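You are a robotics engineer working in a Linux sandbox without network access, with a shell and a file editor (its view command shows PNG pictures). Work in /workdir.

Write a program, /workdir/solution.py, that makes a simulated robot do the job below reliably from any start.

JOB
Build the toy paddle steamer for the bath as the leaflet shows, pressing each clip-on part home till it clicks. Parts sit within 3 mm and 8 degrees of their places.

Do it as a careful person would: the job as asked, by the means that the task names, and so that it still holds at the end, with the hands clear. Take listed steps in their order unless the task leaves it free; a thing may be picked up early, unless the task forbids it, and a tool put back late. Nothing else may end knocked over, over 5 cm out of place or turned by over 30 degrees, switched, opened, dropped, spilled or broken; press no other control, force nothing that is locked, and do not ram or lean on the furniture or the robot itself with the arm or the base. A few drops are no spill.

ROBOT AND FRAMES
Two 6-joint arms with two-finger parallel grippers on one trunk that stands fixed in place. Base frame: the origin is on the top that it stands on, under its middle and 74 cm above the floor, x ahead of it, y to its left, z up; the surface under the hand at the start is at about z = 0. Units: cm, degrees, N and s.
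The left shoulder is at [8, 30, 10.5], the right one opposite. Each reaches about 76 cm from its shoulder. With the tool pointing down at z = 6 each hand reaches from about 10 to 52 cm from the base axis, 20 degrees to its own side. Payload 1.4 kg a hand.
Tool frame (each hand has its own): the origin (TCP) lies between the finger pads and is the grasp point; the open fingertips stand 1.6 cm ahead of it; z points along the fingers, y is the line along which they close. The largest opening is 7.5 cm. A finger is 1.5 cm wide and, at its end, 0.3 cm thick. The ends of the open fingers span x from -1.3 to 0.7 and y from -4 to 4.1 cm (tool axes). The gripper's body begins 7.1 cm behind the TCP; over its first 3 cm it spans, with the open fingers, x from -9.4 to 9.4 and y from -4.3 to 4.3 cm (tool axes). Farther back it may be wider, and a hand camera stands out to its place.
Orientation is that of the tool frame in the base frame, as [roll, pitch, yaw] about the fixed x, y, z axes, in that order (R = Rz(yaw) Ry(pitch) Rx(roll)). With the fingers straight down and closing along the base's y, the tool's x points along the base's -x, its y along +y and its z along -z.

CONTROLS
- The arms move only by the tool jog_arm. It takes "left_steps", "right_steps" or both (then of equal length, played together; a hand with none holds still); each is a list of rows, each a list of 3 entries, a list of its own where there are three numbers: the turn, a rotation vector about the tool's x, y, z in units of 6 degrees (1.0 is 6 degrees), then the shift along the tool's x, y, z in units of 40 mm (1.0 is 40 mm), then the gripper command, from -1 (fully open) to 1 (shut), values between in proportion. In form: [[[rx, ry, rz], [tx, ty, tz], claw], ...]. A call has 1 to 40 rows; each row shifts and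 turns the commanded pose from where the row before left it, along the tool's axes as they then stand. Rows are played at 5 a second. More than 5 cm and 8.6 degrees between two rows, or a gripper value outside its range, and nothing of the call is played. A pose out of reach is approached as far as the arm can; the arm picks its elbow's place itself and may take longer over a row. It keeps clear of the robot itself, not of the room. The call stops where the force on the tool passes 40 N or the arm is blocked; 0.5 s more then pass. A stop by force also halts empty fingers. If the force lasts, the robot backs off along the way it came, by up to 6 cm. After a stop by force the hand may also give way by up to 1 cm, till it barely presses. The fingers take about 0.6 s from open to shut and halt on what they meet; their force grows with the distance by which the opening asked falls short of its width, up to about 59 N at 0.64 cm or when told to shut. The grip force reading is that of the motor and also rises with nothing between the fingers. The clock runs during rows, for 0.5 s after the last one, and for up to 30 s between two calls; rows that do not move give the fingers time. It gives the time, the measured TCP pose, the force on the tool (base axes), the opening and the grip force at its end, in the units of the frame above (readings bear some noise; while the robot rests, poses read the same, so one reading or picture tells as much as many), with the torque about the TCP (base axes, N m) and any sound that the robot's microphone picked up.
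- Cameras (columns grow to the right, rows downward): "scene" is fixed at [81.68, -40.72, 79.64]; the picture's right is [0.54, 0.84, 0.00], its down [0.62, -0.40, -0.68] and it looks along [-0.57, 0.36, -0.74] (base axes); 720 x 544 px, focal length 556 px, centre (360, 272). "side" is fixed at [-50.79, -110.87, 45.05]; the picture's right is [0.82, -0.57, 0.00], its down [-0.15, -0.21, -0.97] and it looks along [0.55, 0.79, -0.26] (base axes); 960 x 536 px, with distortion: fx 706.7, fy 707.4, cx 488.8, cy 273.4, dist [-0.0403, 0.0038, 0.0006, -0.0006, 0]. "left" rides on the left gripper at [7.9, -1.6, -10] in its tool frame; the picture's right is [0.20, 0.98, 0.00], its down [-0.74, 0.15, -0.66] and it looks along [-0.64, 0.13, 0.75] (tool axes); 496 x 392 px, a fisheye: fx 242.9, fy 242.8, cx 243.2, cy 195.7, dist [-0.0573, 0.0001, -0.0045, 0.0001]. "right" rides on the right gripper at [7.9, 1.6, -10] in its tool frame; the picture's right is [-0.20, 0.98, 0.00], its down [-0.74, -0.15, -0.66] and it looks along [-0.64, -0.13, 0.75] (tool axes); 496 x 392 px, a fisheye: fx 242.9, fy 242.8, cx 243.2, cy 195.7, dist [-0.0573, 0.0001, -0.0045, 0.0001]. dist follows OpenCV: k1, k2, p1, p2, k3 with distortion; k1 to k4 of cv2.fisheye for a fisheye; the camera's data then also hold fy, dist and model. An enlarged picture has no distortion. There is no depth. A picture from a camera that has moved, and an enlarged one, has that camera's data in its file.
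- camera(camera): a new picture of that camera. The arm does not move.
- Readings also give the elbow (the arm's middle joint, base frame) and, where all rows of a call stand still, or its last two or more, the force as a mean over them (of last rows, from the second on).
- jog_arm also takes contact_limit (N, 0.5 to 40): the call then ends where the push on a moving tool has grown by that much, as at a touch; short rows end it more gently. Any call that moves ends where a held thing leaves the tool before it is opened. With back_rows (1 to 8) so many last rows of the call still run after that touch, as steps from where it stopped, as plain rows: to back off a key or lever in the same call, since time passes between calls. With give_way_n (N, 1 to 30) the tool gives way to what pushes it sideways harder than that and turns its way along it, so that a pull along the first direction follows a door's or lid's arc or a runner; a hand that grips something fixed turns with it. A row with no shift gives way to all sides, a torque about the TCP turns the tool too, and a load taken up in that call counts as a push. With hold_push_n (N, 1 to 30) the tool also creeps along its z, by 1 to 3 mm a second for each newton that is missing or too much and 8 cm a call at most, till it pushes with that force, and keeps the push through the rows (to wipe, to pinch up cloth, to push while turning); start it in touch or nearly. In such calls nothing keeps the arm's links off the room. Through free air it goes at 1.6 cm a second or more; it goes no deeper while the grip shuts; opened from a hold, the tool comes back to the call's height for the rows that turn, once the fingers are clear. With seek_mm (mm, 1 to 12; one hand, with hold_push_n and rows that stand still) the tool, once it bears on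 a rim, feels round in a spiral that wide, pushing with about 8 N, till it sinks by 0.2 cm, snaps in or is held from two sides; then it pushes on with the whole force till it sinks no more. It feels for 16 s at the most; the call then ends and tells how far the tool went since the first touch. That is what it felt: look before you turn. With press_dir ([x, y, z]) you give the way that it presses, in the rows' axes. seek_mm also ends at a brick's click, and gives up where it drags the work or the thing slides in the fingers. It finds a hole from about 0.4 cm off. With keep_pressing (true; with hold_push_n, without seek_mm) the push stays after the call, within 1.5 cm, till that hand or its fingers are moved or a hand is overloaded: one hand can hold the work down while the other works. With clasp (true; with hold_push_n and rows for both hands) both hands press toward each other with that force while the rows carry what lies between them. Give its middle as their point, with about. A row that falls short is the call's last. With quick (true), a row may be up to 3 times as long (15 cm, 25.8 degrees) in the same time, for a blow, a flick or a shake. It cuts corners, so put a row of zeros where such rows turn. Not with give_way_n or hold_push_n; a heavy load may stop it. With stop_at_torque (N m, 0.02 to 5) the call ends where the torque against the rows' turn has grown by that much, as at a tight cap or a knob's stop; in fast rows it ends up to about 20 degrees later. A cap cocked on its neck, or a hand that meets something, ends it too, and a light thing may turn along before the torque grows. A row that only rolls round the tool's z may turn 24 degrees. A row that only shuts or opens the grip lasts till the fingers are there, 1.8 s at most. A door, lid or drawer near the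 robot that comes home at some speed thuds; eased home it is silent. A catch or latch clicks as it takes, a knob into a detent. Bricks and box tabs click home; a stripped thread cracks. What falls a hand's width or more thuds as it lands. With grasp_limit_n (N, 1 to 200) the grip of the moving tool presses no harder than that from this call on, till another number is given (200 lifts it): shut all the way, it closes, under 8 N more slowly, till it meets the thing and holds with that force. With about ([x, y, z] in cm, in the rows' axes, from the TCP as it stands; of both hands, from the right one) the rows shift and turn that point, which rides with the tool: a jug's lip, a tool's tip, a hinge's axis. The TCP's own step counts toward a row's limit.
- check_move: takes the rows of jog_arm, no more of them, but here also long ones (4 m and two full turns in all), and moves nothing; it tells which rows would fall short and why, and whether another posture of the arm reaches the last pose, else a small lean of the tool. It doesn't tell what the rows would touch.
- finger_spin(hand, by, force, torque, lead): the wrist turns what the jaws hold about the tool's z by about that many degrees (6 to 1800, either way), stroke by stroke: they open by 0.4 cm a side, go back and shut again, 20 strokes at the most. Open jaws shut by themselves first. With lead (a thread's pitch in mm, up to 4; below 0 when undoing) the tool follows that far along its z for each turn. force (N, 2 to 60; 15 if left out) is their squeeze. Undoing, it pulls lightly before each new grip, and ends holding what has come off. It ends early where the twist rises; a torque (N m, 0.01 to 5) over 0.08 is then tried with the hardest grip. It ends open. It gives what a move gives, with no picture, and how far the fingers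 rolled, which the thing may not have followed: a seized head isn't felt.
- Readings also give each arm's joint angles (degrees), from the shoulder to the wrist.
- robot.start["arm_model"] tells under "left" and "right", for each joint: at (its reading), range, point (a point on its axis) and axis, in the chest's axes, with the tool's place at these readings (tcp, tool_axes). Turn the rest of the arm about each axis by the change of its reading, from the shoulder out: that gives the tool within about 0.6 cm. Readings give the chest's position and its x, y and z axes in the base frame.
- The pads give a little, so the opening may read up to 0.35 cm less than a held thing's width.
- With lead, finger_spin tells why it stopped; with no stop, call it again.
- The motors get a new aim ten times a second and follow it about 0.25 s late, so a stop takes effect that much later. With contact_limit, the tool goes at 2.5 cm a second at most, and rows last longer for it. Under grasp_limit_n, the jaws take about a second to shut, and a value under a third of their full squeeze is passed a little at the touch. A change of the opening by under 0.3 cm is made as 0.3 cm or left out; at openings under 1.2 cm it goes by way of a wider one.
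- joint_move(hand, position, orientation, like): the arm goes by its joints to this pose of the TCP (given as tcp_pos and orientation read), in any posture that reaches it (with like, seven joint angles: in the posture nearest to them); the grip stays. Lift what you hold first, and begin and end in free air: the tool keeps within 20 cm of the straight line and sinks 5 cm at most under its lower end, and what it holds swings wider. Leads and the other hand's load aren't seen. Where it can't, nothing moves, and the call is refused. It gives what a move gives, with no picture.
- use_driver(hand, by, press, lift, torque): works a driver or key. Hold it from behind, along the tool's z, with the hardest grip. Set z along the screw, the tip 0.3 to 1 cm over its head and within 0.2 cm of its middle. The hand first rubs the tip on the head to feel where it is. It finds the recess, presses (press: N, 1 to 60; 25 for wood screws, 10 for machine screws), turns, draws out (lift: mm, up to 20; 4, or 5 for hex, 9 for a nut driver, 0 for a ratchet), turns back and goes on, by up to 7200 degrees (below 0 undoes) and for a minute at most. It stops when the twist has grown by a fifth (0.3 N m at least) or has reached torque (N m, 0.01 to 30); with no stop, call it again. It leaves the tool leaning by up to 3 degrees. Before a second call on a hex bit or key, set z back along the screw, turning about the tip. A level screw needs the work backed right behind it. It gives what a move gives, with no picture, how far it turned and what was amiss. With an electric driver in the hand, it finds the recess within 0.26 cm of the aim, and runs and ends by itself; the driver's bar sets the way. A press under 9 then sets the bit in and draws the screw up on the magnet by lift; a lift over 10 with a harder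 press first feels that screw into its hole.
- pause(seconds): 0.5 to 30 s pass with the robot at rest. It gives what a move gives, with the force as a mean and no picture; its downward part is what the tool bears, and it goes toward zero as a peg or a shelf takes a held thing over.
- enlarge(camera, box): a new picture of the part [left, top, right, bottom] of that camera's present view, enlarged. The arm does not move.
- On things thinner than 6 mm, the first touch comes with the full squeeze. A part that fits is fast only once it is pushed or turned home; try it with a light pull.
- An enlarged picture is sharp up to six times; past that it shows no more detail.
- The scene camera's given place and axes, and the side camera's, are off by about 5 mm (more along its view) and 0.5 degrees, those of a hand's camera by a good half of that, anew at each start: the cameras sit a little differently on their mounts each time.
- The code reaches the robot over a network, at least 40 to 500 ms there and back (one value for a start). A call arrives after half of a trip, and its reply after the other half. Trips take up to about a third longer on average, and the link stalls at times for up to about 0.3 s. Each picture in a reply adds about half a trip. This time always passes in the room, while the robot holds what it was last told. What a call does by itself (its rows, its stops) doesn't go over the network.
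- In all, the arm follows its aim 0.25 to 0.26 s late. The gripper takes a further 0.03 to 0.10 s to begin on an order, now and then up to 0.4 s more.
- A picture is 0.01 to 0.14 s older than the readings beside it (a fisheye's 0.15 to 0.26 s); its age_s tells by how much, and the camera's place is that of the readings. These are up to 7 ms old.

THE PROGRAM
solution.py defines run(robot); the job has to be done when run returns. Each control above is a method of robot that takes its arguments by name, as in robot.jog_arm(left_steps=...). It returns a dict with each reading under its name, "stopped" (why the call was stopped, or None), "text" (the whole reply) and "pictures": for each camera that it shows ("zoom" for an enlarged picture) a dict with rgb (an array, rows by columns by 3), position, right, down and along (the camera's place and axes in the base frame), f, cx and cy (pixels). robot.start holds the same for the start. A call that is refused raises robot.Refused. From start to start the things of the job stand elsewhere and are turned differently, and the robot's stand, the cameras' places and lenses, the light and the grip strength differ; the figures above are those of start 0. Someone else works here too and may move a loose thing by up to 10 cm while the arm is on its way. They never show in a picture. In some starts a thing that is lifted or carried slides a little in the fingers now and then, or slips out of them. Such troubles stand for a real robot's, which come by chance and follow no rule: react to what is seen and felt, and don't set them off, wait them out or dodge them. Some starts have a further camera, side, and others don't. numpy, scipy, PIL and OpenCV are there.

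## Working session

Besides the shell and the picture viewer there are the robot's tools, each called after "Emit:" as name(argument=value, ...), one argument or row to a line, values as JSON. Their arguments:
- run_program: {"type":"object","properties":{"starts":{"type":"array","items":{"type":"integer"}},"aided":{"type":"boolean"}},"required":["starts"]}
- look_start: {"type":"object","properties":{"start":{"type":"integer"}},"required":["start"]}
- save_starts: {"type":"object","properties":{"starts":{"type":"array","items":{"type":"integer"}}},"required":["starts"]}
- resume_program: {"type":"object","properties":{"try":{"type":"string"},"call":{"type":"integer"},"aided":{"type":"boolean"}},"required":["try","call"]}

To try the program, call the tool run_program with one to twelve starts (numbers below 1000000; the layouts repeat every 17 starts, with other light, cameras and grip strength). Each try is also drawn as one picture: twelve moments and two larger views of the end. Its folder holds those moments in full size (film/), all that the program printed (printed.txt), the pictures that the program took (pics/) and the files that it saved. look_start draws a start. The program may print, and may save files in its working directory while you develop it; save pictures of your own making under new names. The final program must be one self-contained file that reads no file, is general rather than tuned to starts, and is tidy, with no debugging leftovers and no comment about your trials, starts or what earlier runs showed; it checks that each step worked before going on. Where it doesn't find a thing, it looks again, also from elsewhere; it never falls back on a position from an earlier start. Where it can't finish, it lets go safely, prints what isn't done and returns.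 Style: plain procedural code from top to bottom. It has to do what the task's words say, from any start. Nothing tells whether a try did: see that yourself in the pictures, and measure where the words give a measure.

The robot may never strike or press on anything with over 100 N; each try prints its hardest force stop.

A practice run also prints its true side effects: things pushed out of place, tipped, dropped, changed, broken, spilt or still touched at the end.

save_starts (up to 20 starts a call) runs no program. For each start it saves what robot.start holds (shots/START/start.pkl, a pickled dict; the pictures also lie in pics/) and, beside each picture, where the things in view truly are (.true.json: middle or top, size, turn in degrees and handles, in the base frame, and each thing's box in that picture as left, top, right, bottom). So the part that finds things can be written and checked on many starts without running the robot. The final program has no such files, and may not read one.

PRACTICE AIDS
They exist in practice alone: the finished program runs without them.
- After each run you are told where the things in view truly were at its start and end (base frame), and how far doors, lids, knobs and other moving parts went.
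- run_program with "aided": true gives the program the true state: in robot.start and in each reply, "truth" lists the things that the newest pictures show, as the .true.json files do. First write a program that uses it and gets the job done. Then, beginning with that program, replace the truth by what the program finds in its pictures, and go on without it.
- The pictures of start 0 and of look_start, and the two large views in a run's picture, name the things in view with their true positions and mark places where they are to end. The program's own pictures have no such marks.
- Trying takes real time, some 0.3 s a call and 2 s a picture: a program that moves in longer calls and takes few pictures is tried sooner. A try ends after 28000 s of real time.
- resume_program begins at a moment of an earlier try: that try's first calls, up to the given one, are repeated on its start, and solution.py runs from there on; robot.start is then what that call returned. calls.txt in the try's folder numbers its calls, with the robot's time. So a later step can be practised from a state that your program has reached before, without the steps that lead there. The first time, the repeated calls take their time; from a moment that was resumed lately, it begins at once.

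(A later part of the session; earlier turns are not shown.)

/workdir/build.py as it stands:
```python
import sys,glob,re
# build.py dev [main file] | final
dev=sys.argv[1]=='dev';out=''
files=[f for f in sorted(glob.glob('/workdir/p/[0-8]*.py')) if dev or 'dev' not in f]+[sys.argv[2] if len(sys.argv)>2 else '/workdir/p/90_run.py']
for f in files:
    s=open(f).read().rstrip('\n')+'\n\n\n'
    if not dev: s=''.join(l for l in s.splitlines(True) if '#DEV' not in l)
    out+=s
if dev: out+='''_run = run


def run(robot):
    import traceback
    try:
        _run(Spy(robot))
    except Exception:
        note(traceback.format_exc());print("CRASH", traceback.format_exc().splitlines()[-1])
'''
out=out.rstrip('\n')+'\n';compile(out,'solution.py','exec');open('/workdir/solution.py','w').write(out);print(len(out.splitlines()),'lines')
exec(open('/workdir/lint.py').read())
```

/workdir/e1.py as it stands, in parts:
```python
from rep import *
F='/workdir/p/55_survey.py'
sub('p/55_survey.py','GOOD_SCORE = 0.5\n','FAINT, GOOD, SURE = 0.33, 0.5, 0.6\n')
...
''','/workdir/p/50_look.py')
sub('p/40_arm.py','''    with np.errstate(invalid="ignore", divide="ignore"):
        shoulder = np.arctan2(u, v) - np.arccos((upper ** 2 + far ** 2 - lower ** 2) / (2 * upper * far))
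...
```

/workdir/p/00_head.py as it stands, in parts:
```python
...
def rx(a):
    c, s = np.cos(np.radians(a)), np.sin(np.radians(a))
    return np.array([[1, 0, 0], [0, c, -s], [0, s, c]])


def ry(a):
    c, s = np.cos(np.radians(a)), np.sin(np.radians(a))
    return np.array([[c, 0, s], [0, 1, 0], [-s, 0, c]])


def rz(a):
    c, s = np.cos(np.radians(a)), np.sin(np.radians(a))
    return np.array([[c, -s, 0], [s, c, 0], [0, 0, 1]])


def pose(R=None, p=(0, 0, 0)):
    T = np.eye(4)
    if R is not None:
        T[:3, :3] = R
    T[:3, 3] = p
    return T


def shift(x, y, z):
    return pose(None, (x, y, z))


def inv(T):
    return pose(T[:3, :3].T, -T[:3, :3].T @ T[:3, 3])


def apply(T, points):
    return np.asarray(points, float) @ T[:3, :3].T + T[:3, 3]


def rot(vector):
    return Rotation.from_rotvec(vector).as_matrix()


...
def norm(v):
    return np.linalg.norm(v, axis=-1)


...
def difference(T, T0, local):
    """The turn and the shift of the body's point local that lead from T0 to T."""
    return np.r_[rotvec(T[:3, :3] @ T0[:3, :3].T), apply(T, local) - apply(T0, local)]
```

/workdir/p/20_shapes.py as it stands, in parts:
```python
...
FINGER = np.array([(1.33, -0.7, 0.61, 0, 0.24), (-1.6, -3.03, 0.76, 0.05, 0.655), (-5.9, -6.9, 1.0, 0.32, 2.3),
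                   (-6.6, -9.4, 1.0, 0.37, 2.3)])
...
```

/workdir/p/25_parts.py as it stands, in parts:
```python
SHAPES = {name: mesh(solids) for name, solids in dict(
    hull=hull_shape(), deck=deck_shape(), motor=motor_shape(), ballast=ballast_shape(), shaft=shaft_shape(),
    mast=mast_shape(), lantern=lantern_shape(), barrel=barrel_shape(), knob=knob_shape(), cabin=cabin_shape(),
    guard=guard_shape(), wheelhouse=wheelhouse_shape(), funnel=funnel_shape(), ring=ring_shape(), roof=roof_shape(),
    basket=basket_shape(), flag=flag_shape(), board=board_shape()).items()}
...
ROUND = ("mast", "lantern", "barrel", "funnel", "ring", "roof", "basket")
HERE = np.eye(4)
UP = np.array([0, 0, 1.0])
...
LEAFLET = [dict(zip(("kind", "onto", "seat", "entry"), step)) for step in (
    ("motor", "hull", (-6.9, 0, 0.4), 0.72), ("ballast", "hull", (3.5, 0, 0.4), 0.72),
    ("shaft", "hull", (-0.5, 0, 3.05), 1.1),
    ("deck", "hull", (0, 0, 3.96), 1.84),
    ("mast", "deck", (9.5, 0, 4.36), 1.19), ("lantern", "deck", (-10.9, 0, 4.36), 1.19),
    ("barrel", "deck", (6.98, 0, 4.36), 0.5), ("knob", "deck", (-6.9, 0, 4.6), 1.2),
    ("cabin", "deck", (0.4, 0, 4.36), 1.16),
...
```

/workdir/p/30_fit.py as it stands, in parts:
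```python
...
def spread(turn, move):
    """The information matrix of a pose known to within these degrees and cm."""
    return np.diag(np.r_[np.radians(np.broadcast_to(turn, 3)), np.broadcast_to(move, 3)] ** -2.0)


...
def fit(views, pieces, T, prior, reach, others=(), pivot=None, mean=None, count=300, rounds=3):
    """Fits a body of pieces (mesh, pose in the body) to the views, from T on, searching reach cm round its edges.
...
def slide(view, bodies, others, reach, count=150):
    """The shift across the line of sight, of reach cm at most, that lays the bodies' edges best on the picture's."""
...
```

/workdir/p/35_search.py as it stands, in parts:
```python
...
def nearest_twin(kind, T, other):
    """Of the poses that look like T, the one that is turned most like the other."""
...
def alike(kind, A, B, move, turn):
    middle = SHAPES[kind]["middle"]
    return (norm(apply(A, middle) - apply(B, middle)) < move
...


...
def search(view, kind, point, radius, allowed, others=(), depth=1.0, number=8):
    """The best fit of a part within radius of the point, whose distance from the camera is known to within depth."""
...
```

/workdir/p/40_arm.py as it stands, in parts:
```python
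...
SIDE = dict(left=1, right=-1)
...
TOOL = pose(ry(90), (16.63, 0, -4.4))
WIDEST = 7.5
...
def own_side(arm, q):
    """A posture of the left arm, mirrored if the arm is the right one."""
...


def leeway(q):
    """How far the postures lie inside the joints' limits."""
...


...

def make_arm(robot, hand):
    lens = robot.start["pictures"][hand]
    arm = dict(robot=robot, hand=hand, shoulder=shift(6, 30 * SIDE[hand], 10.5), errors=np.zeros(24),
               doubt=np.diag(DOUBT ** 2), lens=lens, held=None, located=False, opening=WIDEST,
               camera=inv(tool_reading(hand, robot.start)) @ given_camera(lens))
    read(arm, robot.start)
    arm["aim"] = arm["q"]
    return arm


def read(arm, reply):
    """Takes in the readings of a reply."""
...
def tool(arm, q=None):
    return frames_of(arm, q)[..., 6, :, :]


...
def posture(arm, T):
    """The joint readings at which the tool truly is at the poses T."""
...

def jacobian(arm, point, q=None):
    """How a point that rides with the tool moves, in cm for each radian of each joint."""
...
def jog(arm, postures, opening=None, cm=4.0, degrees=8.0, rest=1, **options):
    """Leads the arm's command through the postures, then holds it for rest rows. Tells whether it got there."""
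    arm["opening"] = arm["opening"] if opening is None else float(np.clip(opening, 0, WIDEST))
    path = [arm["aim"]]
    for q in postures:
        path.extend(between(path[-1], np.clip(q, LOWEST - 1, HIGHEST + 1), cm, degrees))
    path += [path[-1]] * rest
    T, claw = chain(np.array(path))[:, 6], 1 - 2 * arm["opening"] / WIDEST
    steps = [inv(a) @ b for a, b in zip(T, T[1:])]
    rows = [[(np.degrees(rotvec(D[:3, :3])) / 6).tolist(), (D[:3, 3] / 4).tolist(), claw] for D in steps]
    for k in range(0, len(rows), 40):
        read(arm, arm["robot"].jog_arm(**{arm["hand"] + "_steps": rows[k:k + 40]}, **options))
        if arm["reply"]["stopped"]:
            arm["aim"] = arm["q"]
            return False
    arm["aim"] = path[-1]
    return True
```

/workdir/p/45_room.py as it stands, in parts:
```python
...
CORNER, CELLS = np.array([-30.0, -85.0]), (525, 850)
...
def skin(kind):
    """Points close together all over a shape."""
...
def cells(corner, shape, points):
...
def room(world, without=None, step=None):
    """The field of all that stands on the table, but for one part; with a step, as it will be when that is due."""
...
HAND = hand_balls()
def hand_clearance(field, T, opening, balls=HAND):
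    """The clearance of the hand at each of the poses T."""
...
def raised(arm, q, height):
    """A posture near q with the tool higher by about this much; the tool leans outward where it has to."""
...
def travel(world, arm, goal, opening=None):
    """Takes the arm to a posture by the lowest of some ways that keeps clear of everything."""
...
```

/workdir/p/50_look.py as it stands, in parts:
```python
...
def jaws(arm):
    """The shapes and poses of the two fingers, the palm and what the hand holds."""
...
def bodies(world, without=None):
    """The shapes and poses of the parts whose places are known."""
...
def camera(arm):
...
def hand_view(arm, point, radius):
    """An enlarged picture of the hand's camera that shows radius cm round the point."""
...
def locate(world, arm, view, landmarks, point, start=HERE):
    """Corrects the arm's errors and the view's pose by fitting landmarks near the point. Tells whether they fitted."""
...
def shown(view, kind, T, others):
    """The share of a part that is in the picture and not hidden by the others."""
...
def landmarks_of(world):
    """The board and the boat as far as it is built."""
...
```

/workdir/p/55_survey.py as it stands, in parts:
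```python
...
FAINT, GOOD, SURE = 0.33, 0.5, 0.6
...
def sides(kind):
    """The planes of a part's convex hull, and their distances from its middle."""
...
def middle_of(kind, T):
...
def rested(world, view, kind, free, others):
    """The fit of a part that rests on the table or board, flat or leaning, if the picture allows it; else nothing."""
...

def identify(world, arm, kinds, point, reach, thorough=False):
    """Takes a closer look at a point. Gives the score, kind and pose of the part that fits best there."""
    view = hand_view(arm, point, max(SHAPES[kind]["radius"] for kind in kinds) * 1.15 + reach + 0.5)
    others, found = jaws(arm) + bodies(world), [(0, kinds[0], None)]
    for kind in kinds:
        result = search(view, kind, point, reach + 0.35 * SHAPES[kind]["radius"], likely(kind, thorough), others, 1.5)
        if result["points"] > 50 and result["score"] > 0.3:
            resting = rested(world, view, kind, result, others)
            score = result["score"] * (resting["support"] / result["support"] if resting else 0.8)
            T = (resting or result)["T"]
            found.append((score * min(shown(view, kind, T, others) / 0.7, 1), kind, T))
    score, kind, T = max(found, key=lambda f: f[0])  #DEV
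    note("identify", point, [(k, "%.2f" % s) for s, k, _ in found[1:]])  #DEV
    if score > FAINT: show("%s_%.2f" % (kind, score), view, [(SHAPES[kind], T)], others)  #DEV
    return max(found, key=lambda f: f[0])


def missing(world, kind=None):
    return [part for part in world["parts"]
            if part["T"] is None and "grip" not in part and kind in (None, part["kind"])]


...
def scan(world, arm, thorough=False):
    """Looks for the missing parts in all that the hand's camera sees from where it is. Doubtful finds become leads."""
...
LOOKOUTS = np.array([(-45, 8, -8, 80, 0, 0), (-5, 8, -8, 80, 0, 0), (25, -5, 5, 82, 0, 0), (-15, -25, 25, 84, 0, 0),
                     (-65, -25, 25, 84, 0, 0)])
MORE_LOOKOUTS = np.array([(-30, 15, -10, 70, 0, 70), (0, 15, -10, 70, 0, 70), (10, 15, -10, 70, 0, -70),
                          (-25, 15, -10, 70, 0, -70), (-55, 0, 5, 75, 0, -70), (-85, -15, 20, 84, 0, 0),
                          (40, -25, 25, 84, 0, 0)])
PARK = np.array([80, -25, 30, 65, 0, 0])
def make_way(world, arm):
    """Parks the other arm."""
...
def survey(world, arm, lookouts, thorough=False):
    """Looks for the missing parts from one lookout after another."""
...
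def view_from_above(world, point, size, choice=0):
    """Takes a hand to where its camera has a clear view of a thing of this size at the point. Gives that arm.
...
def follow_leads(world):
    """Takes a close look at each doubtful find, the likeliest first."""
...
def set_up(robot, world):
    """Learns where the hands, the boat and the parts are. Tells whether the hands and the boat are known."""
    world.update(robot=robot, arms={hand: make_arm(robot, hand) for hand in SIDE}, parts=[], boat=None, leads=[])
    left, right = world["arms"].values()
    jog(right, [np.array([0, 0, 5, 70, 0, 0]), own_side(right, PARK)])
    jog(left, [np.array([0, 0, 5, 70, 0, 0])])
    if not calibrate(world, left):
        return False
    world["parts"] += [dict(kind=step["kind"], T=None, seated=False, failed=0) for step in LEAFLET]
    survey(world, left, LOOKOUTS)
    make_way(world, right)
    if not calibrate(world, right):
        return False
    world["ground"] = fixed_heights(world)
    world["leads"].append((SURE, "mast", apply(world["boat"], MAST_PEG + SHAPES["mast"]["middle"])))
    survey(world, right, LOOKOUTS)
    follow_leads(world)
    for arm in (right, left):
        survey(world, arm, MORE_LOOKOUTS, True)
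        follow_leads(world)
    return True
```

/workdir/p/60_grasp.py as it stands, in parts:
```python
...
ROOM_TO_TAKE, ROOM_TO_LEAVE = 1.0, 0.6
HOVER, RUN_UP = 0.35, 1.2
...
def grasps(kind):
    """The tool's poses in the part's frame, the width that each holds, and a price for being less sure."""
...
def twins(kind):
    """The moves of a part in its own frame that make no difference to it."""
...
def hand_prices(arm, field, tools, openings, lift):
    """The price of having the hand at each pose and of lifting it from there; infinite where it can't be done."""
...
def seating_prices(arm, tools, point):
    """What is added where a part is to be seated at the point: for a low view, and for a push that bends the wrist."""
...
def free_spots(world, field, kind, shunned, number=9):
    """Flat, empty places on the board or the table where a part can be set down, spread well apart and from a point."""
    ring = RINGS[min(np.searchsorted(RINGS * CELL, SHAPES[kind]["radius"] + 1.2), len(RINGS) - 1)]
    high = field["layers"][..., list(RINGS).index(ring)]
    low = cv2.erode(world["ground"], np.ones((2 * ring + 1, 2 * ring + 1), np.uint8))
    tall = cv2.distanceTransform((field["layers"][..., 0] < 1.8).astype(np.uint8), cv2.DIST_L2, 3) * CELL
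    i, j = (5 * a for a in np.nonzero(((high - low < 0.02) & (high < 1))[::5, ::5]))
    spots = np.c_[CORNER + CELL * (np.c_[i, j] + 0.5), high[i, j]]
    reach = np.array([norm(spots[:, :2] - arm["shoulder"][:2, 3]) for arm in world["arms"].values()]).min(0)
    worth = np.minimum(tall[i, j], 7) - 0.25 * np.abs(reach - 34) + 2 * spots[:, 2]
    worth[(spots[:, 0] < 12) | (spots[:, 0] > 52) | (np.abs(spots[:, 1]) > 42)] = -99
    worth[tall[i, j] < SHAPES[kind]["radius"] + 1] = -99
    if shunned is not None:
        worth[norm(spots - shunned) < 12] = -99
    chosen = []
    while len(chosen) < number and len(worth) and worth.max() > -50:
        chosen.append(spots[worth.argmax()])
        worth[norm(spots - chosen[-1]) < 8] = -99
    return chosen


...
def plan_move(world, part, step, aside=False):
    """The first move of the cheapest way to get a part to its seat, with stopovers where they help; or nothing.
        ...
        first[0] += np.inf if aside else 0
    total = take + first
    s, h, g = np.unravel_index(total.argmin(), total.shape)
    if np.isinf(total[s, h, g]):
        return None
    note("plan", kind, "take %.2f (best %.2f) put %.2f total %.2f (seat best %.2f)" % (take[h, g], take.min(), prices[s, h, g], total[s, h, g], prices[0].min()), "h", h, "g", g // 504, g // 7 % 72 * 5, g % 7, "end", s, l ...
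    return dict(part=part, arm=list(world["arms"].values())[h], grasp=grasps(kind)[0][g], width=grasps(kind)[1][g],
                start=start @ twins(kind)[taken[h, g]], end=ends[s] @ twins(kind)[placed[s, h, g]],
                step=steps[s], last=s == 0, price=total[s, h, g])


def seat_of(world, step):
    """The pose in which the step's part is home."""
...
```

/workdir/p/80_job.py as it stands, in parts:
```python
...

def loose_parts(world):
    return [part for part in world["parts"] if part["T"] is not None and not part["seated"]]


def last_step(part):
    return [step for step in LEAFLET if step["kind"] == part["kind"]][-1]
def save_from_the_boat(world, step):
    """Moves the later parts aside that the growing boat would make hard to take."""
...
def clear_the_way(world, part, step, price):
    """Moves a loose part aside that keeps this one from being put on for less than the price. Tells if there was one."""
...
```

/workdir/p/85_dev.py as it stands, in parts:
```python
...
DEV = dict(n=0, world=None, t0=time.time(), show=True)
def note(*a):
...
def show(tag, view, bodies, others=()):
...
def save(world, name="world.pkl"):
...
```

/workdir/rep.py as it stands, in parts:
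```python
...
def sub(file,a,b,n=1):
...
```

View /workdir/v/s.jpg

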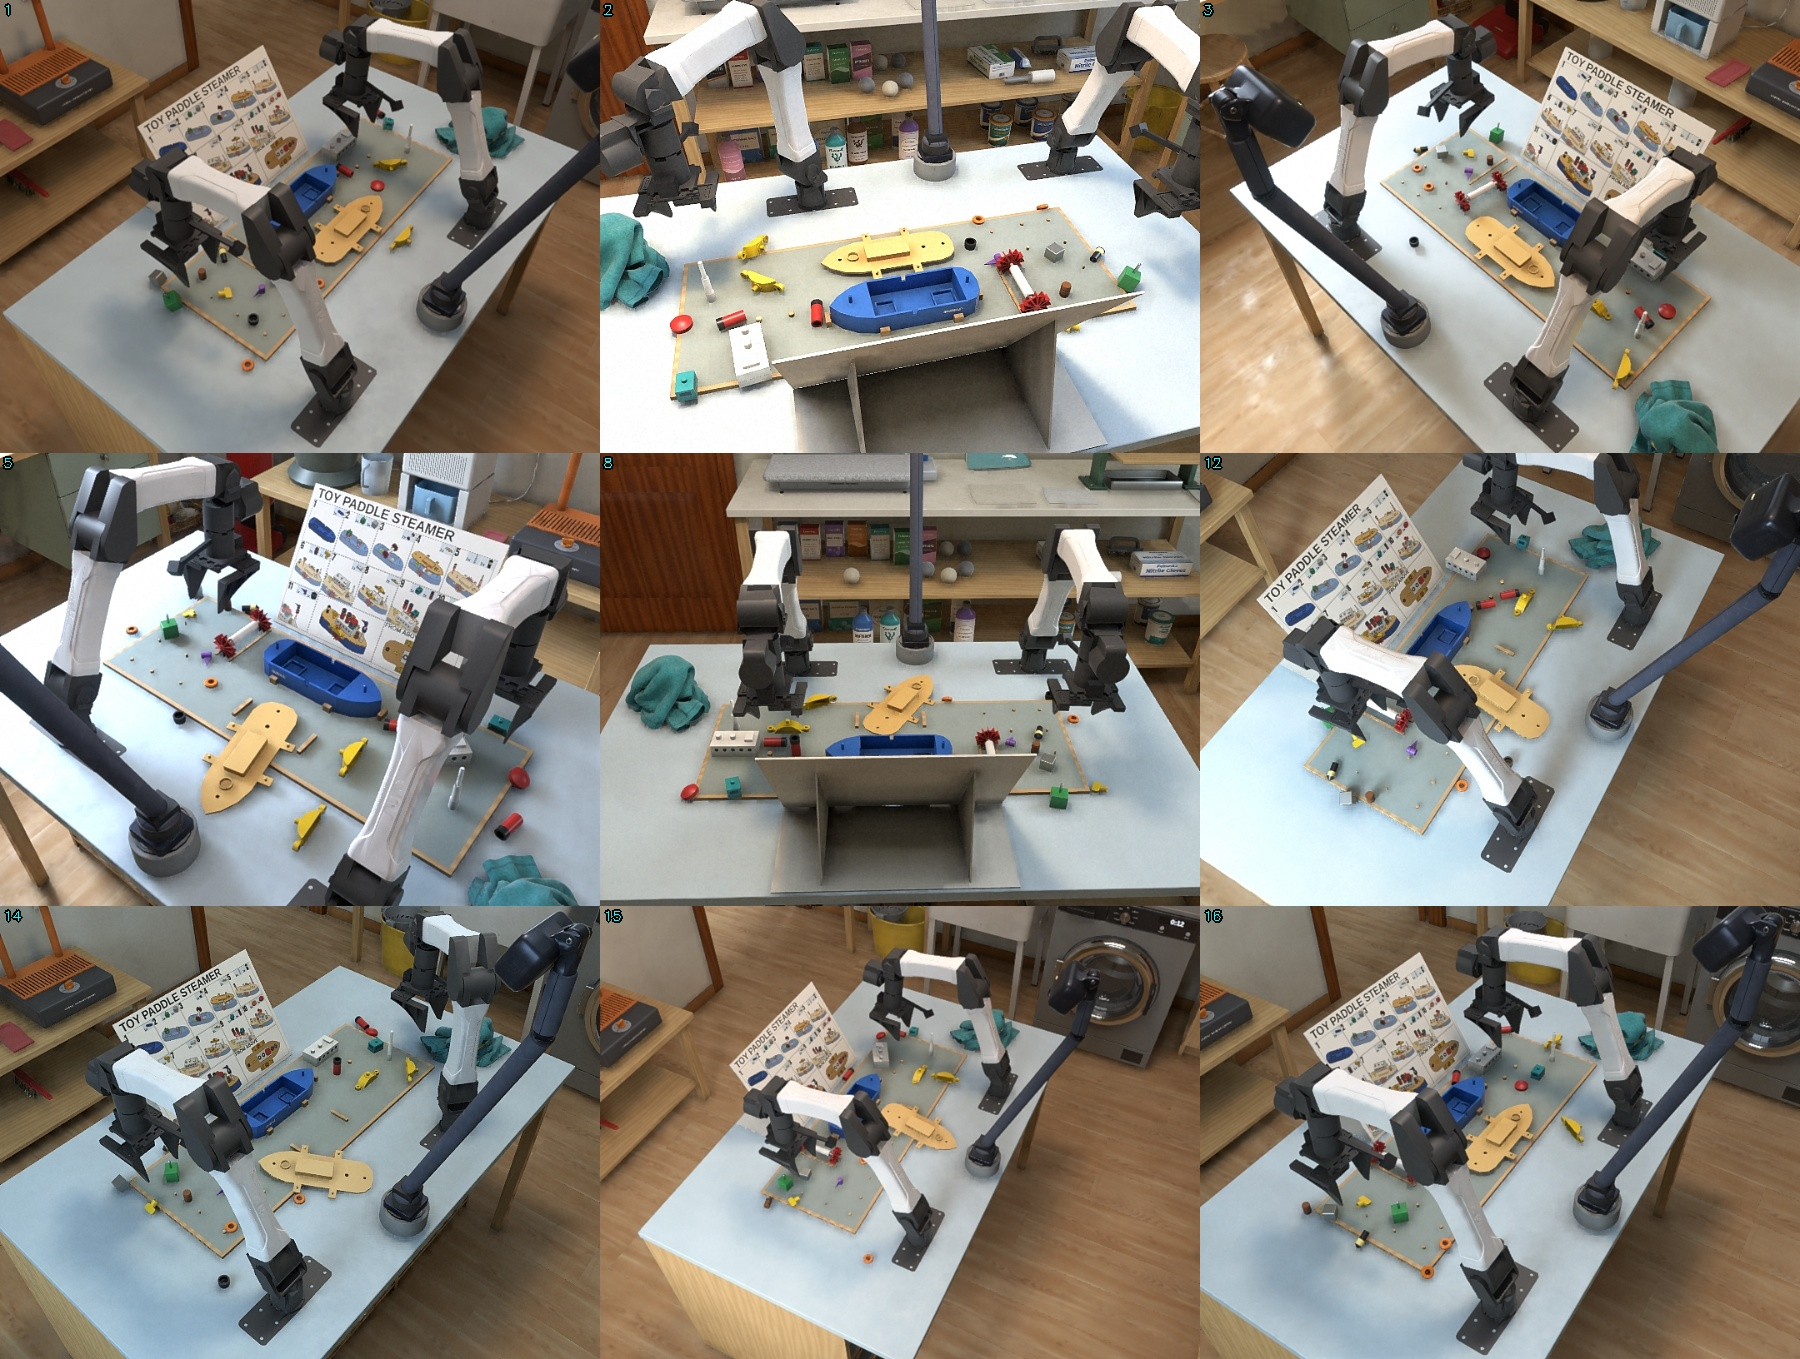

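```bash
cd /workdir && cat > p/63_close.py <<'E'
# ---------------------------------------------------------------- seeing parts from close by

def refit(view, kind, T, prior, reach, others):
    """Fits a part that is expected at T; looks further afield if it is not there. Gives the fit, or nothing."""
    shape, point = SHAPES[kind], middle_of(kind, T)
    start = shift(*slide(view, [(shape, T)], others, reach)) @ T
    results = [fit([view], [(shape, HERE)], S, prior, r, others, mean=T) for S, r in ((T, 0.5 * reach), (start, 0.2))]
    result = max(results, key=lambda r: r["support"])
    if result["support"] < 0.6:
        found = search(view, kind, point, 2 * reach, lambda R: np.ones(len(R), bool), others, 0.7)
        if found["score"] > GOOD and found["support"] > result["support"] + 0.05:
            result = found
    if result["points"] > 30:
        result = fit([view], [(shape, HERE)], result["T"], prior * 0.5, 0.06, others, count=500, rounds=2)
        result["T"] = nearest_twin(kind, result["T"], T)
    note("refit", kind, "support %.2f n %d" % (result["support"], result["points"]),  #DEV
         np.degrees(difference(result["T"], T, shape["middle"])[:3]), difference(result["T"], T, shape["middle"])[3:])  #DEV
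    show("refit_" + kind, view, [(shape, result["T"])], others)  #DEV
    return result if result["support"] > 0.45 and result["points"] > 30 else None


def lose(part, T):
    """Forgets the pose of a part that isn't where it was thought to be, at T."""
    note("LOST", part["kind"])  #DEV
    part.update(T=None, seated=False, last=middle_of(part["kind"], T), failed=0)


def look_at(world, arm, part, reach):
    """Renews the pose of a loose part from where the hand is, or forgets it. Tells whether it was seen."""
    kind, others = part["kind"], jaws(arm) + bodies(world, part)
    view = hand_view(arm, middle_of(kind, part["T"]), SHAPES[kind]["radius"] + 2 * reach + 0.5)
    free = refit(view, kind, part["T"], spread(5, (reach, reach, 0.3)), reach, others)
    if free:
        part["T"] = (rested(world, view, kind, free, others) or free)["T"]
        deeper = middle_of(kind, free["T"]) - middle_of(kind, part["T"])
        part["T"] = shift(*deeper * 0.5 * np.exp(-(norm(deeper) / 0.6) ** 2)) @ part["T"]
    elif shown(view, kind, part["T"], others) > 0.4:
        lose(part, part["T"])
    return bool(free)


def look_round(world, arm, point, without):
    """Takes the hand's bearings, and renews the poses of the loose parts next to the point that are in plain view."""
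    view = hand_view(arm, point, 40)
    locate(world, arm, view, landmarks_of(world), point)
    for part in loose_parts(world):
        kind = part["kind"]
        if (part is not without and norm(apply(part["T"], skin(kind)[:200]) - point).min() < SHAPES[without["kind"]]["radius"] + 3
                and shown(view, kind, part["T"], jaws(arm) + bodies(world, part)) > 0.75):
            look_at(world, arm, part, 0.8)


def look_in_hand(world, arm):
    """Renews the pose of the held part in the hand. Tells whether it was seen there."""
    part, T = arm["held"], tool(arm)
    kind, axes, expected = part["kind"], np.kron(np.eye(2), T[:3, :3]), T @ part["grip"]
    view, others = hand_view(arm, middle_of(kind, expected), SHAPES[kind]["radius"] + 1.2), jaws(arm)[:3] + bodies(world)
    result = arm["gap"] > 0.2 and refit(view, kind, expected, axes @ spread((2, 6, 2), (0.25, 0.1, 0.25)) @ axes.T, 0.4, others)
    if result:
        part["grip"] = inv(T) @ result["T"]
    return bool(result)


def boat_marks(world):
    return [(SHAPES[part["kind"]], part["T"]) for part in world["parts"] if part["seated"]]


def settled(world, arm, view, part):
    """The pose that a seated part has within its play."""
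    kind = part["kind"]
    prior = spread((1.5, 1.5, 0.1) if kind == "mast" else (0.3, 0.3, 1), (0.07, 0.07, 0.03))
    result = fit([view], [(SHAPES[kind], HERE)], part["T"], prior, 0.15, jaws(arm) + bodies(world, part), np.zeros(3),
                 count=600, rounds=2)
    note("   settled", kind, "%.2f n %d" % (result["support"], result["points"]), np.degrees(difference(result["T"], part["T"], np.zeros(3))[:3]), difference(result["T"], part["T"], np.zeros(3))[3:])  #DEV
    return result["T"] if result["support"] > 0.45 else part["T"]


def look_at_boat(world, arm, base, point, radius, loaded=False):
    """Gives the move by which a seated part, the base, is seen off its nominal pose.

    The hand takes its bearings from the picture, unless it is loaded and bends; then the bend is part of the move.
    """
    view, move = hand_view(arm, point, radius), HERE
    marks = landmarks_of(world) if radius > 12 else boat_marks(world)
    if loaded:
        for reach in (0.5, 0.1):
            move = fit([view], marks, move, spread(1, 0.4), reach, jaws(arm), point, HERE, 600, 2)["T"]
        view["T"] = inv(move) @ view["T"]
    else:
        locate(world, arm, view, marks, point)
    return move @ settled(world, arm, view, base) @ inv(base["T"])
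E
cat > p/65_hold.py <<'E'
# ---------------------------------------------------------------- taking a part and setting it down

# The joints' stiffness in N cm for each radian, and turns that take up the play of those that a descent leaves alone.
STIFFNESS = np.array([28000, 28000, 25000, 930, 930, 930])
PLAY = np.array([0.7, 0, 0, 0, -1.3, 1.3])


def come_down(arm, goal, opening=None):
    """Brings the tool down onto a pose nearby with the play of each joint taken up the same way every time."""
    q = posture(arm, goal) + arm["lag"]
    high = raised(arm, q, RUN_UP)
    jog(arm, [high + PLAY, high + PLAY, high, *np.linspace(high, q, 5)[1:]], opening, cm=1.5, degrees=4, rest=0)
    arm["lag"] += (arm["aim"] - arm["q"] - arm["lag"]) * (0.6 if arm["lag"].any() else 1)


def bear(arm, goal, point=None, force=0, cm=0.3):
    """Commands the tool to a pose, and beyond it so far that it bears down on a point with this force."""
    q = posture(arm, goal)
    give = np.degrees(jacobian(arm, point, q).T @ (-force * UP) / STIFFNESS) if force else 0
    return jog(arm, [q + arm["lag"] + give], cm=cm, degrees=5 * cm, rest=0)


def feel_down(arm, goal, lowest, step=0.3):
    """Lowers the tool toward a pose, to this height above it at most. Tells whether it came to bear on something."""
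    rest, height = min(arm["force"][2], 3), tool(arm)[2, 3] - goal[2, 3]
    while height > lowest + 0.02:
        height = max(height - step, lowest)
        arrived = bear(arm, shift(0, 0, height) @ goal)
        off = tool(arm)[:3, 3] - goal[:3, 3]
        note("      down %.2f" % height, off, arm["force"])  #DEV
        if not arrived or arm["force"][2] > rest + 3.2 or off[2] > height + 0.45:
            return True
    return False


def rise_by(arm, height):
    """Lifts the tool straight up."""
    steps = int(np.ceil(height / 1.5))
    return jog(arm, [raised(arm, arm["aim"], height * (k + 1) / steps) for k in range(steps)], cm=1.5, rest=0)


def clear_height(kind, T, hand):
    """How far the hand has to rise from its pose till the fingertips are above the part."""
    return np.clip(apply(T, SHAPES[kind]["V"])[:, 2].max() - apply(hand, HAND[:8, :3])[:, 2].min(), 0.6, 5) + 0.4


def roomy(field, hand, width, least):
    """An opening that leaves room round a part of this width: generous, unless the fingers would then touch something."""
    openings = np.minimum(width + np.linspace(2.2, least, 5), WIDEST)
    gaps = hand_clearance(field, np.array([hand] * 5), openings)
    return openings[np.argmax(np.minimum(gaps, 0.5) + 0.25 * (openings - width))]


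def distrust(move):
    """Makes the grasps like this move's dearer."""
    part, G = move["part"], grasps(move["part"]["kind"])[0]
    like = np.exp(((G[:, :3, :3] * move["grasp"][:3, :3]).sum((1, 2)) - 3) / 0.1)
    part["failed"] = part["failed"] + np.outer([2 if arm is move["arm"] else 1 for arm in move["arms"]], like)


def take(world, move):
    """Picks a part up as planned. Tells whether it is in the hand; if not, its pose is renewed or forgotten."""
    part, arm, width = move["part"], move["arm"], move["width"]
    kind, planned, goal = part["kind"], part["T"], move["start"] @ move["grasp"]
    over = clear_height(kind, planned, goal)
    make_way(world, arm)
    travel(world, arm, raised(arm, posture(arm, goal), over + 2.0), width + 2.5)
    arm["lag"] = np.zeros(6)
    look_round(world, arm, middle_of(kind, planned), part)
    field = room(world, part)
    for k in range(4):
        seen = look_at(world, arm, part, 0.3 if k else 0.8)
        if part["T"] is None or not alike(kind, part["T"], planned, 1.0, 10):
            return False
        goal = nearest_twin(kind, part["T"], move["start"]) @ move["grasp"]
        opening = roomy(field, goal, width, ROOM_TO_TAKE)
        gap = hand_clearance(field, goal[None], np.array([opening]))[0]
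        above = tool(arm, raised(arm, posture(arm, goal), over))
        note("   off", difference(tool(arm), above, np.zeros(3))[3:], "gap %.2f" % gap, "spare %.1f" % (opening - width), seen)  #DEV
        if gap < -0.2 or leeway(posture(arm, goal)) < -0.5:
            distrust(move)
            return False
        if k == 3 or k and norm(difference(tool(arm), above, np.zeros(3))[3:5]) < 0.1 + 0.08 * (opening - width):
            break
        come_down(arm, above, opening)
    if over > 1.2:
        jog(arm, [raised(arm, posture(arm, goal), h) + arm["lag"] for h in np.linspace(over, 0.8, 4)[1:]], cm=0.6, rest=0)
    if feel_down(arm, goal, 0, 0.45) and tool(arm)[2, 3] > goal[2, 3] + 0.55:
        note("BLOCKED on the way down")  #DEV
        rise_by(arm, over + 1)
        distrust(move)
        return False
    if tool(arm)[2, 3] > goal[2, 3] + 0.1 and arm["force"][2] < 4:
        bear(arm, shift(0, 0, goal[2, 3] - tool(arm)[2, 3]) @ goal)
    note("at grasp", difference(tool(arm), goal, np.zeros(3))[3:], arm["force"])  #DEV
    before = inv(tool(arm)) @ goal @ inv(move["grasp"])
    jog(arm, [], width - 0.25, rest=2)
    jog(arm, [], 0, rest=2)
    note("closed", "gap %.2f width %.2f" % (arm["gap"], width), arm["reply"][arm["hand"] + "_gripper_force"], arm["force"])  #DEV
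    part.update(T=None, grip=shift(0, -(before @ move["grasp"])[1, 3], 0) @ before)
    arm["held"] = part
    if abs(arm["gap"] - width) < 0.5:
        rise_by(arm, 2.5)
        if not still_held(world, arm, width):
            distrust(move)
            return False
        note("grip off plan", np.degrees(difference(part["grip"], inv(move["grasp"]), SHAPES[kind]["middle"])[:3]), difference(part["grip"], inv(move["grasp"]), SHAPES[kind]["middle"])[3:])  #DEV
        return True
    let_go(world, arm, max(arm["gap"], width))
    distrust(move)
    return False


def still_held(world, arm, width):
    """Looks at what the hand holds. Tells whether it is there; a part that has dropped out is forgotten."""
    part = arm["held"]
    if look_in_hand(world, arm) or arm["gap"] > 0.4 * width:
        return True
    arm["held"] = None
    lose(part, tool(arm) @ part.pop("grip"))
    return False


def let_go(world, arm, width):
    """Opens the fingers and lifts them off the part."""
    part, field = arm["held"], room(world)
    part["T"], arm["held"] = tool(arm) @ part.pop("grip"), None
    jog(arm, [], roomy(field, tool(arm), width, ROOM_TO_LEAVE), rest=3)
    rise_by(arm, clear_height(part["kind"], part["T"], tool(arm)) + 0.8)


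def holding(arm, end, height=0):
    """The tool's pose at which the held part is this high above the pose end."""
    return shift(0, 0, height) @ end @ inv(arm["held"]["grip"])


def held_off(arm, end):
    """The turn and the shift by which the held part lies off the pose end."""
    return difference(tool(arm) @ arm["held"]["grip"], end, np.zeros(3))


def suited(world, move):
    """The twin of the move's end that suits the grip as it really is, and whether the hand has room there."""
    arm, step, kind = move["arm"], move["step"], move["part"]["kind"]
    ends = move["end"] @ twins(kind)
    if kind in ROUND or kind == "shaft":
        spins = [pose(rot(np.radians(a) * np.eye(3)[1 if kind == "shaft" else 2])) for a in range(-14, 15, 2)]
        ends = (ends[:, None] @ np.array(spins)).reshape(-1, 4, 4)
    tools, field = ends @ inv(arm["held"]["grip"]), room(world)
    openings = np.full(len(ends), move["width"] + ROOM_TO_LEAVE)
    planned = (move["end"] @ move["grasp"])[:3, :3]
    turn = np.sqrt(np.maximum(3 - (tools[:, :3, :3] * planned).sum((1, 2)), 0))
    gap = np.minimum(hand_clearance(field, tools, openings), 0.3)
    free = np.minimum(leeway(posture(arm, tools)), leeway(posture(arm, shift(0, 0, step["entry"] + HOVER if step else 1) @ tools)))
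    k = np.argmin(turn - 3 * gap - 0.15 * np.minimum(free, 3) + 9 * ((gap < -0.15) | (free < -0.5)))
    note("   suited turn %.2f gap %.2f free %.1f" % (turn[k], gap[k], free[k]))  #DEV
    return ends[k], gap[k] > -0.15 and free[k] > -0.5


def set_down(world, move, end):
    """Sets the held part down on the table or board, at the pose end."""
    arm, part = move["arm"], move["part"]
    travel(world, arm, raised(arm, posture(arm, holding(arm, end)), 2.8))
    look_round(world, arm, end[:3, 3], part)
    if still_held(world, arm, move["width"]):
        arm["lag"], end = np.zeros(6), suited(world, dict(move, end=end, step=None))[0]
        come_down(arm, holding(arm, end, 1.0))
        if feel_down(arm, holding(arm, end), -1.2, 0.25):
            bear(arm, shift(0, 0, -0.1) @ tool(arm))
        let_go(world, arm, move["width"])
        look_at(world, arm, part, 0.5)


# ---------------------------------------------------------------- putting a part on the boat

def base_of(world, step):
    """The seated part that takes the step's part."""
    seat = seat_of(world, step)[:3, 3]
    return min((part for part in world["parts"] if part["seated"] and part["kind"] == step["onto"]),
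               key=lambda part: norm(part["T"][:3, 3] - seat))


def next_aim(misses):
    """The offset from a seat that is likeliest to go in, after these offsets didn't."""
    grid = np.stack(np.meshgrid(*[np.linspace(-0.5, 0.5, 41)] * 2), -1).reshape(-1, 2)
    odds = np.exp(-0.5 * (norm(grid) / 0.17) ** 2)
    for miss in misses:
        odds *= 1 - 0.6 * np.exp(-0.5 * (norm(grid - miss) / 0.1) ** 2)
    return grid[odds.argmax()]


def line_up(world, arm, step, end, aim):
    """Hovers the held part over the pose end, offset by aim. Gives the end as it is seen."""
    kind, entry, seen = step["kind"], step["entry"], end
    point, reach = end[:3, 3] + entry * UP, 0 if kind in ROUND else 0.5 * SHAPES[kind]["radius"]
    for k in range(6):
        come_down(arm, holding(arm, shift(*aim) @ seen, entry + HOVER + 0.4 * (not arm["lag"].any())))
        seen = look_at_boat(world, arm, base_of(world, step), point, max(8, SHAPES[kind]["radius"] + 4)) @ end
        off = held_off(arm, shift(*aim) @ seen)
        note("   align", np.degrees(off[:3]), off[3:] - (entry + HOVER) * UP, arm["force"], arm["lag"])  #DEV
        if norm(off[3:5]) + reach * abs(off[2]) < 0.07 + 0.015 * k and off[5] > entry - 0.1:
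            break
    return seen


def fit_on(world, move, end):
    """Feeds the held part onto its pin or into its socket, presses it down and lets go. Tells whether it went on."""
    arm, part, step = move["arm"], move["part"], move["step"]
    entry, base, radius = step["entry"], base_of(world, step), max(8, SHAPES[part["kind"]]["radius"] + 4)
    travel(world, arm, raised(arm, posture(arm, holding(arm, end)), entry + HOVER + RUN_UP + 0.5))
    look_at_boat(world, arm, base, end[:3, 3], 20)
    arm["lag"], bias, misses = np.zeros(6), np.zeros(3), []
    for _ in range(10):
        if not still_held(world, arm, move["width"]):
            return False
        end, fits = suited(world, dict(move, end=end))
        if not fits:
            break
        aim = bias + np.r_[next_aim([miss - bias[:2] for miss in misses]), 0]
        seen = shift(*aim) @ line_up(world, arm, step, end, aim)
        if entry > 1.5:
            feel_down(arm, holding(arm, seen), entry - 0.9) or feel_down(arm, holding(arm, seen), -0.8, 0.4)
        else:
            feel_down(arm, holding(arm, seen), -0.8)
        off = held_off(arm, look_at_boat(world, arm, base, end[:3, 3], radius, True) @ end)
        note("   touch", np.degrees(off[:3]), off[3:], "entry", entry, "aim", aim, arm["force"])  #DEV
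        if off[5] - bias[2] < max(0.55 * entry, entry - 0.35):
            for force in (6, 10, 14) if move["last"] else (4,):
                seen[2, 3] = end[2, 3] + min(off[5], 0.3)
                bear(arm, holding(arm, seen), seen[:3, 3], force)
                note("      press", force, held_off(arm, seen)[3:], arm["force"])  #DEV
            off = held_off(arm, look_at_boat(world, arm, base, end[:3, 3], radius, True) @ end)
            note("   pressed", np.degrees(off[:3]), off[3:])  #DEV
            if off[5] - bias[2] < 0.4:
                seen[2, 3] = end[2, 3] + off[5]
                bear(arm, holding(arm, seen))
                let_go(world, arm, move["width"])
                part["T"] = end
                return True
        elif abs(off[5] - entry) < 0.5:
            sight = end[:3, 3] + entry * UP - camera(arm)[:3, 3]
            bias += 0.6 * ((off[5] - entry) * sight / min(sight[2], -0.4 * norm(sight)) - bias)
        misses.append(off[3:5])
        note("MISS", part["kind"], len(misses), "bias", bias)  #DEV
        bear(arm, holding(arm, seen, entry + HOVER + 0.5), cm=0.6)
    put_back(world, move)
    return False


def put_back(world, move):
    """Sets the held part down on a free spot, in a pose that the hand can give it."""
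    arm, kind, field = move["arm"], move["part"]["kind"], room(world)
    ends = np.array([pose(rz(a), spot) @ rest @ twin for spot in free_spots(world, field, kind, None)
                     for rest in rests(kind) for a in range(0, 360, 30) for twin in twins(kind)[::1 + (kind in ROUND)]]
                    + [move["start"]])
    prices = hand_prices(arm, field, ends @ inv(arm["held"]["grip"]), np.full(len(ends), move["width"] + ROOM_TO_LEAVE), 2)
    prices[-1] = min(prices[-1], 99)
    note("PUT BACK", kind, prices.min())  #DEV
    distrust(move)
    set_down(world, move, ends[prices.argmin()])


def is_on(world, arm, part, seat):
    """Tells whether the part is seen on its seat; if not, its pose is renewed or forgotten."""
    kind, shape, others = part["kind"], SHAPES[part["kind"]], jaws(arm) + bodies(world, part)
    point = middle_of(kind, seat)
    locate(world, arm, hand_view(arm, point, max(9, shape["radius"] + 4)), boat_marks(world), point)
    view = hand_view(arm, point, shape["radius"] + 1.5)
    free = refit(view, kind, seat, spread(4, 0.3), 0.4, others)
    near = fit([view], [(shape, HERE)], nearest_twin(kind, free["T"], seat) if free else seat,
               spread((3, 3, 15), (0.04, 0.04, 0.3)), 0.2, others, np.zeros(3), seat, 500)
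    off = difference(nearest_twin(kind, near["T"], seat), seat, np.zeros(3))
    note("IS ON?", kind, "%.2f free %.2f" % (near["support"], free["support"] if free else 0), np.degrees(off[:3]), off[3:])  #DEV
    if (near["support"] > max(0.4, free["support"] - 0.12 if free else 0) and norm(off[3:5]) < 0.3 and abs(off[5]) < 0.4
            and np.degrees(norm(off[:3])) < 7):
        return True
    if free:
        part.update(T=free["T"], seated=False)
    else:
        lose(part, seat)
    return False


def carry(world, move):
    """Makes one planned move of a part, which is marked as seated if that brought it home."""
    part, arm = move["part"], move["arm"]
    part["moves"] += 1
    if not take(world, move):
        return
    end, fits = suited(world, move)
    if not fits:
        put_back(world, move)
    elif not move["step"]:
        set_down(world, move, end)
    elif fit_on(world, move, end):
        part["seated"] = is_on(world, arm, part, part["T"]) and move["last"]
    if part["T"] is not None and not alike(part["kind"], part["T"], move["start"], 2, 20):
        part["failed"] = 0


# ---------------------------------------------------------------- pressing a part home with the fingertips

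# Where a part is pressed from above, and the opening of the fingers for it.
PRESS = dict(motor=((0, 0, 3.2), 1.4), ballast=((0, 0, 2.39), 0), shaft=((0, 0, 0.85), 0), deck=((0.4, 0, 1.56), 0),
             mast=((0, 0, 9.19), 0), lantern=((0, 0, 3.9), 0), barrel=((0, 0, 2.59), 0), knob=((0, 0, 2.8), 0),
             cabin=((1.2, 0, 2.98), 0), guard=((0, 0, 2.98), 0), wheelhouse=((0, 0, 2.99), 0), funnel=((0, 0, 4.6), 1.45),
             ring=((0, 0, 0.79), 1.5), roof=((0, 0, 1.5), 0), basket=((0, 0, 1.5), 1.75), flag=((0, 0, 2.0), 0))
TIP = np.array([-0.05, 0, FINGER[0, 0]])


def press_home(world, part, choice=0):
    """Presses on a seated part ever harder, till it clicks. Tells whether it did."""
    local, opening = PRESS[part["kind"]]
    point, field, options = apply(part["T"], local), room(world, part), []
    for arm in world["arms"].values():
        outward = np.degrees(np.arctan2(*(point - arm["shoulder"][:3, 3])[1::-1]))
        turns = [rz(outward) @ ry(90 - lean) @ rz(sway) @ rx(roll) @ TOOL[:3, :3]
                 for lean in range(0, 45, 4) for sway in (-10, 0, 10) for roll in range(-105, 106, 15)]
        tools = np.array([pose(R, point - R @ TIP) for R in turns])
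        prices = (hand_prices(arm, field, tools, np.full(len(tools), opening), 2) + 2 * seating_prices(arm, tools, point)
                  + (3 + 20 * opening) * tools[:, 2, 1] ** 2)
        options += [(prices[k], arm, tools[k]) for k in np.argsort(prices)[:12:4] if prices[k] < np.inf]
    if not options:
        return False
    price, arm, goal = sorted(options, key=lambda option: option[0])[choice % len(options)]
    note("press plan", part["kind"], arm["hand"], price, "tool z", goal[:3, 2], posture(arm, goal))  #DEV
    make_way(world, arm)
    travel(world, arm, raised(arm, posture(arm, goal), 2.5), opening)
    arm["lag"], clicks = np.zeros(6), world["clicks"]
    seen = look_at_boat(world, arm, part, point, 20)
    for k in range(4):
        come_down(arm, shift(0, 0, 0.7) @ seen @ goal)
        seen = look_at_boat(world, arm, part, point, 8)
        note("   align", (tool(arm) - seen @ goal)[:3, 3])  #DEV
        if norm((tool(arm) - seen @ goal)[:2, 3]) < 0.1 + 0.02 * k:
            break
    goal = shift(*apply(seen, point) - point) @ goal
    feel_down(arm, goal, -0.7)
    goal[2, 3] = tool(arm)[2, 3]
    for force in (8, 14, 20, 26, 31, 35):
        if world["clicks"] > clicks or not bear(arm, goal, apply(goal, TIP), force):
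            break
        note("      press", force, (tool(arm) - goal)[:3, 3], arm["force"])  #DEV
    note("   pressed", (tool(arm) - look_at_boat(world, arm, part, point, 8, True) @ goal)[:3, 3])  #DEV
    bear(arm, shift(0, 0, 0.3) @ goal, cm=0.5)
    rise_by(arm, 2.5)
    is_on(world, arm, part, part["T"]); part["seated"] = part["T"] is not None  #DEV
    return world["clicks"] > clicks
E
python - <<'E'
from rep import *
sub('p/60_grasp.py','''step=steps[s], last=s == 0, price=total[s, h, g])''','''step=steps[s], last=s == 0, price=total[s, h, g], arms=list(world["arms"].values()))''')
sub('p/60_grasp.py','''    worth[(spots[:, 0] < 12) | (spots[:, 0] > 52) | (np.abs(spots[:, 1]) > 42)] = -99''','''    worth[(spots[:, 0] < 12) | (spots[:, 0] > 52) | (np.abs(apply(inv(world["boat"]), spots)[:, 0]) > 37)] = -99''')
sub('p/55_survey.py','''dict(kind=step["kind"], T=None, seated=False, failed=0) for step''','''dict(kind=step["kind"], T=None, seated=False, failed=0, moves=0, last=None) for step''')
sub('p/55_survey.py','''parts=[], boat=None, leads=[])''','''parts=[], boat=None, leads=[], clicks=0)''')
sub('p/55_survey.py','''{hand: make_arm(robot, hand) for hand in SIDE}''','''{hand: make_arm(world, robot, hand) for hand in SIDE}''')
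sub('p/40_arm.py','def make_arm(robot, hand):','def make_arm(world, robot, hand):')
sub('p/40_arm.py','arm = dict(robot=robot, hand=hand,','arm = dict(world=world, robot=robot, hand=hand,')
sub('p/40_arm.py','''        if arm["reply"]["stopped"]:''','''        arm["world"]["clicks"] += "click" in arm["reply"]["text"]
        if arm["reply"]["stopped"]:''')
sub('p/25_parts.py','''("mast", "deck", (9.5, 0, 4.36), 1.19), ("lantern", "deck", (-10.9, 0, 4.36), 1.19)''','''("mast", "hull", (9.5, 0, 4.36), 1.19), ("lantern", "hull", (-10.9, 0, 4.36), 1.19)''')
sub('p/25_parts.py','("knob", "deck",','("knob", "motor",')
sub('p/25_parts.py','(-6.9, 0, 0.4), 0.72), ("ballast", "hull", (3.5, 0, 0.4), 0.72)','(-6.9, 0, 0.45), 0.67), ("ballast", "hull", (3.5, 0, 0.45), 0.67)')
sub('p/55_survey.py','''            found.append((score * min(shown(view, kind, T, others) / 0.7, 1), kind, T))''','''            score *= min(shown(view, kind, T, others) / 0.7, 1) * (1 - min(overlap(world, kind, T), 0.5))
            found.append((score, kind, T))''')
sub('p/55_survey.py','''def identify(world''','''def overlap(world, kind, T):
    """The greatest share of a part at this pose that would lie within another one that is solid."""
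    shares = [0]
    for part in world["parts"]:
        if part["T"] is not None and part["kind"] not in ("hull", "deck"):
            normals, distances = sides(part["kind"])
            points = apply(inv(part["T"]) @ T, skin(kind)[:200]) - SHAPES[part["kind"]]["middle"]
            shares.append((points @ normals.T < distances - 0.1).all(1).mean())
    return max(shares)


def identify(world''')
s=open('p/80_job.py').read()
s=s.replace('''def loose_parts(world):
    return [part for part in world["parts"] if part["T"] is not None and not part["seated"]]


''','')
s=s.rstrip('\n')+'''


def find_again(world, part):
    """Looks for a part whose place isn't known: round its last place first, then everywhere."""
    kind = part["kind"]
    note("FIND", kind, part["last"])  #DEV
    for choice in range(2 * (part["last"] is not None)):
        if part["T"] is None:
            point = np.r_[part["last"][:2], min(part["last"][2], room(world)["layers"][cells(CORNER, CELLS, part["last"])][0] + 1)]
            arm = view_from_above(world, point, 6, choice)
            score, _, T = identify(world, arm, [kind], point, 2.5, True)
            if score > GOOD:
                part["T"] = T
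            else:
                scan(world, arm, True)
                follow_leads(world)
    for lookouts in (LOOKOUTS, MORE_LOOKOUTS):
        for arm in world["arms"].values():
            if part["T"] is None:
                survey(world, arm, lookouts, True)
                follow_leads(world)


def inspect(world, part, choice):
    """Renews the poses of a part and its neighbours from a clear view."""
    point = middle_of(part["kind"], part["T"])
    arm = view_from_above(world, point, SHAPES[part["kind"]]["radius"], choice)
    look_round(world, arm, point, part)
    look_at(world, arm, part, 0.8)


def do_step(world, step):
    """Gets a part of the step's kind onto its seat. Gives that part, or nothing."""
    looks = searches = 0
    for _ in range(14):
        for part in missing(world):
            if part["last"] is not None or part["kind"] == step["kind"] and searches < 2:
                searches += part["kind"] == step["kind"]
                find_again(world, part)
                part["last"] = None
        parts = [part for part in loose_parts(world) if part["kind"] == step["kind"]]
        if not parts and searches >= 2:
            return None
        moves = [move for move in (plan_move(world, part, step) for part in parts) if move]
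        move = min(moves, key=lambda m: m["price"], default=None)
        price = move["price"] if move else np.inf
        if price > 11 and any(clear_the_way(world, part, step, min(price - 3, 30)) for part in parts):
            continue
        if move:
            carry(world, move)
            if move["part"]["seated"]:
                return move["part"]
        elif parts and looks < 3:
            note("NO PLAN", step["kind"])  #DEV
            inspect(world, parts[looks % len(parts)], looks)
            looks += 1
        elif parts:
            return None
    return None
'''
open('p/80_job.py','w').write(s)
sub('p/55_survey.py','''def missing(world, kind=None):''','''def loose_parts(world):
    return [part for part in world["parts"] if part["T"] is not None and not part["seated"]]


def missing(world, kind=None):''')
open('p/90_run.py','w').write('''def run(robot):
    world = {}
    DEV["world"] = world; world["arms"] = {"left": dict(reply=robot.start)}  #DEV
    if not set_up(robot, world):
        return
    for k, step in enumerate(LEAFLET):
        save(world, "w%02d.pkl" % k)  #DEV
        note("STEP", k, step["kind"])  #DEV
        if not any(part["seated"] and part["kind"] == step["onto"] for part in world["parts"]):
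            continue
        if step["kind"] in ("motor", "cabin", "guard"):
            save_from_the_boat(world, step)
        clicks = world["clicks"]
        part = do_step(world, step)
        note("RESULT", step["kind"], bool(part), "clicks", world["clicks"] - clicks)  #DEV
        if part and world["clicks"] == clicks:
            note("PRESS RESULT", step["kind"], press_home(world, part))
        if not part:
            print("not done", step["kind"])
    save(world, "w19.pkl")  #DEV
    for arm in world["arms"].values():
        travel(world, arm, own_side(arm, PARK))
''')
E
python build.py dev && grep -n "make_arm" *.py x/*.py | head
```

```text
2331 lines
unused ['sys', 'json']
e1.py:145:    world.update(robot=robot, arms={hand: make_arm(robot, hand) for hand in SIDE}, parts=[], boat=None, leads=[])
solution.py:862:def make_arm(world, robot, hand):
solution.py:1493:    world.update(robot=robot, arms={hand: make_arm(world, robot, hand) for hand in SIDE}, parts=[], boat=None, leads=[], clicks=0)
t17.py:9: arm=make_arm(robot,hand);arm['gap']=7.5
x/e1.py:5:    world = DEV["world"] = dict(robot=robot, arms={h: make_arm(robot, h) for h in SIDE}, parts=[])
x/e2.py:2:    world = DEV["world"] = dict(robot=robot, arms={h: make_arm(robot, h) for h in SIDE}, parts=[])
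x/e4.py:3:    world.update(robot=robot, arms={hand: make_arm(robot, hand) for hand in SIDE}, parts=[], boat=None, leads=[])
```

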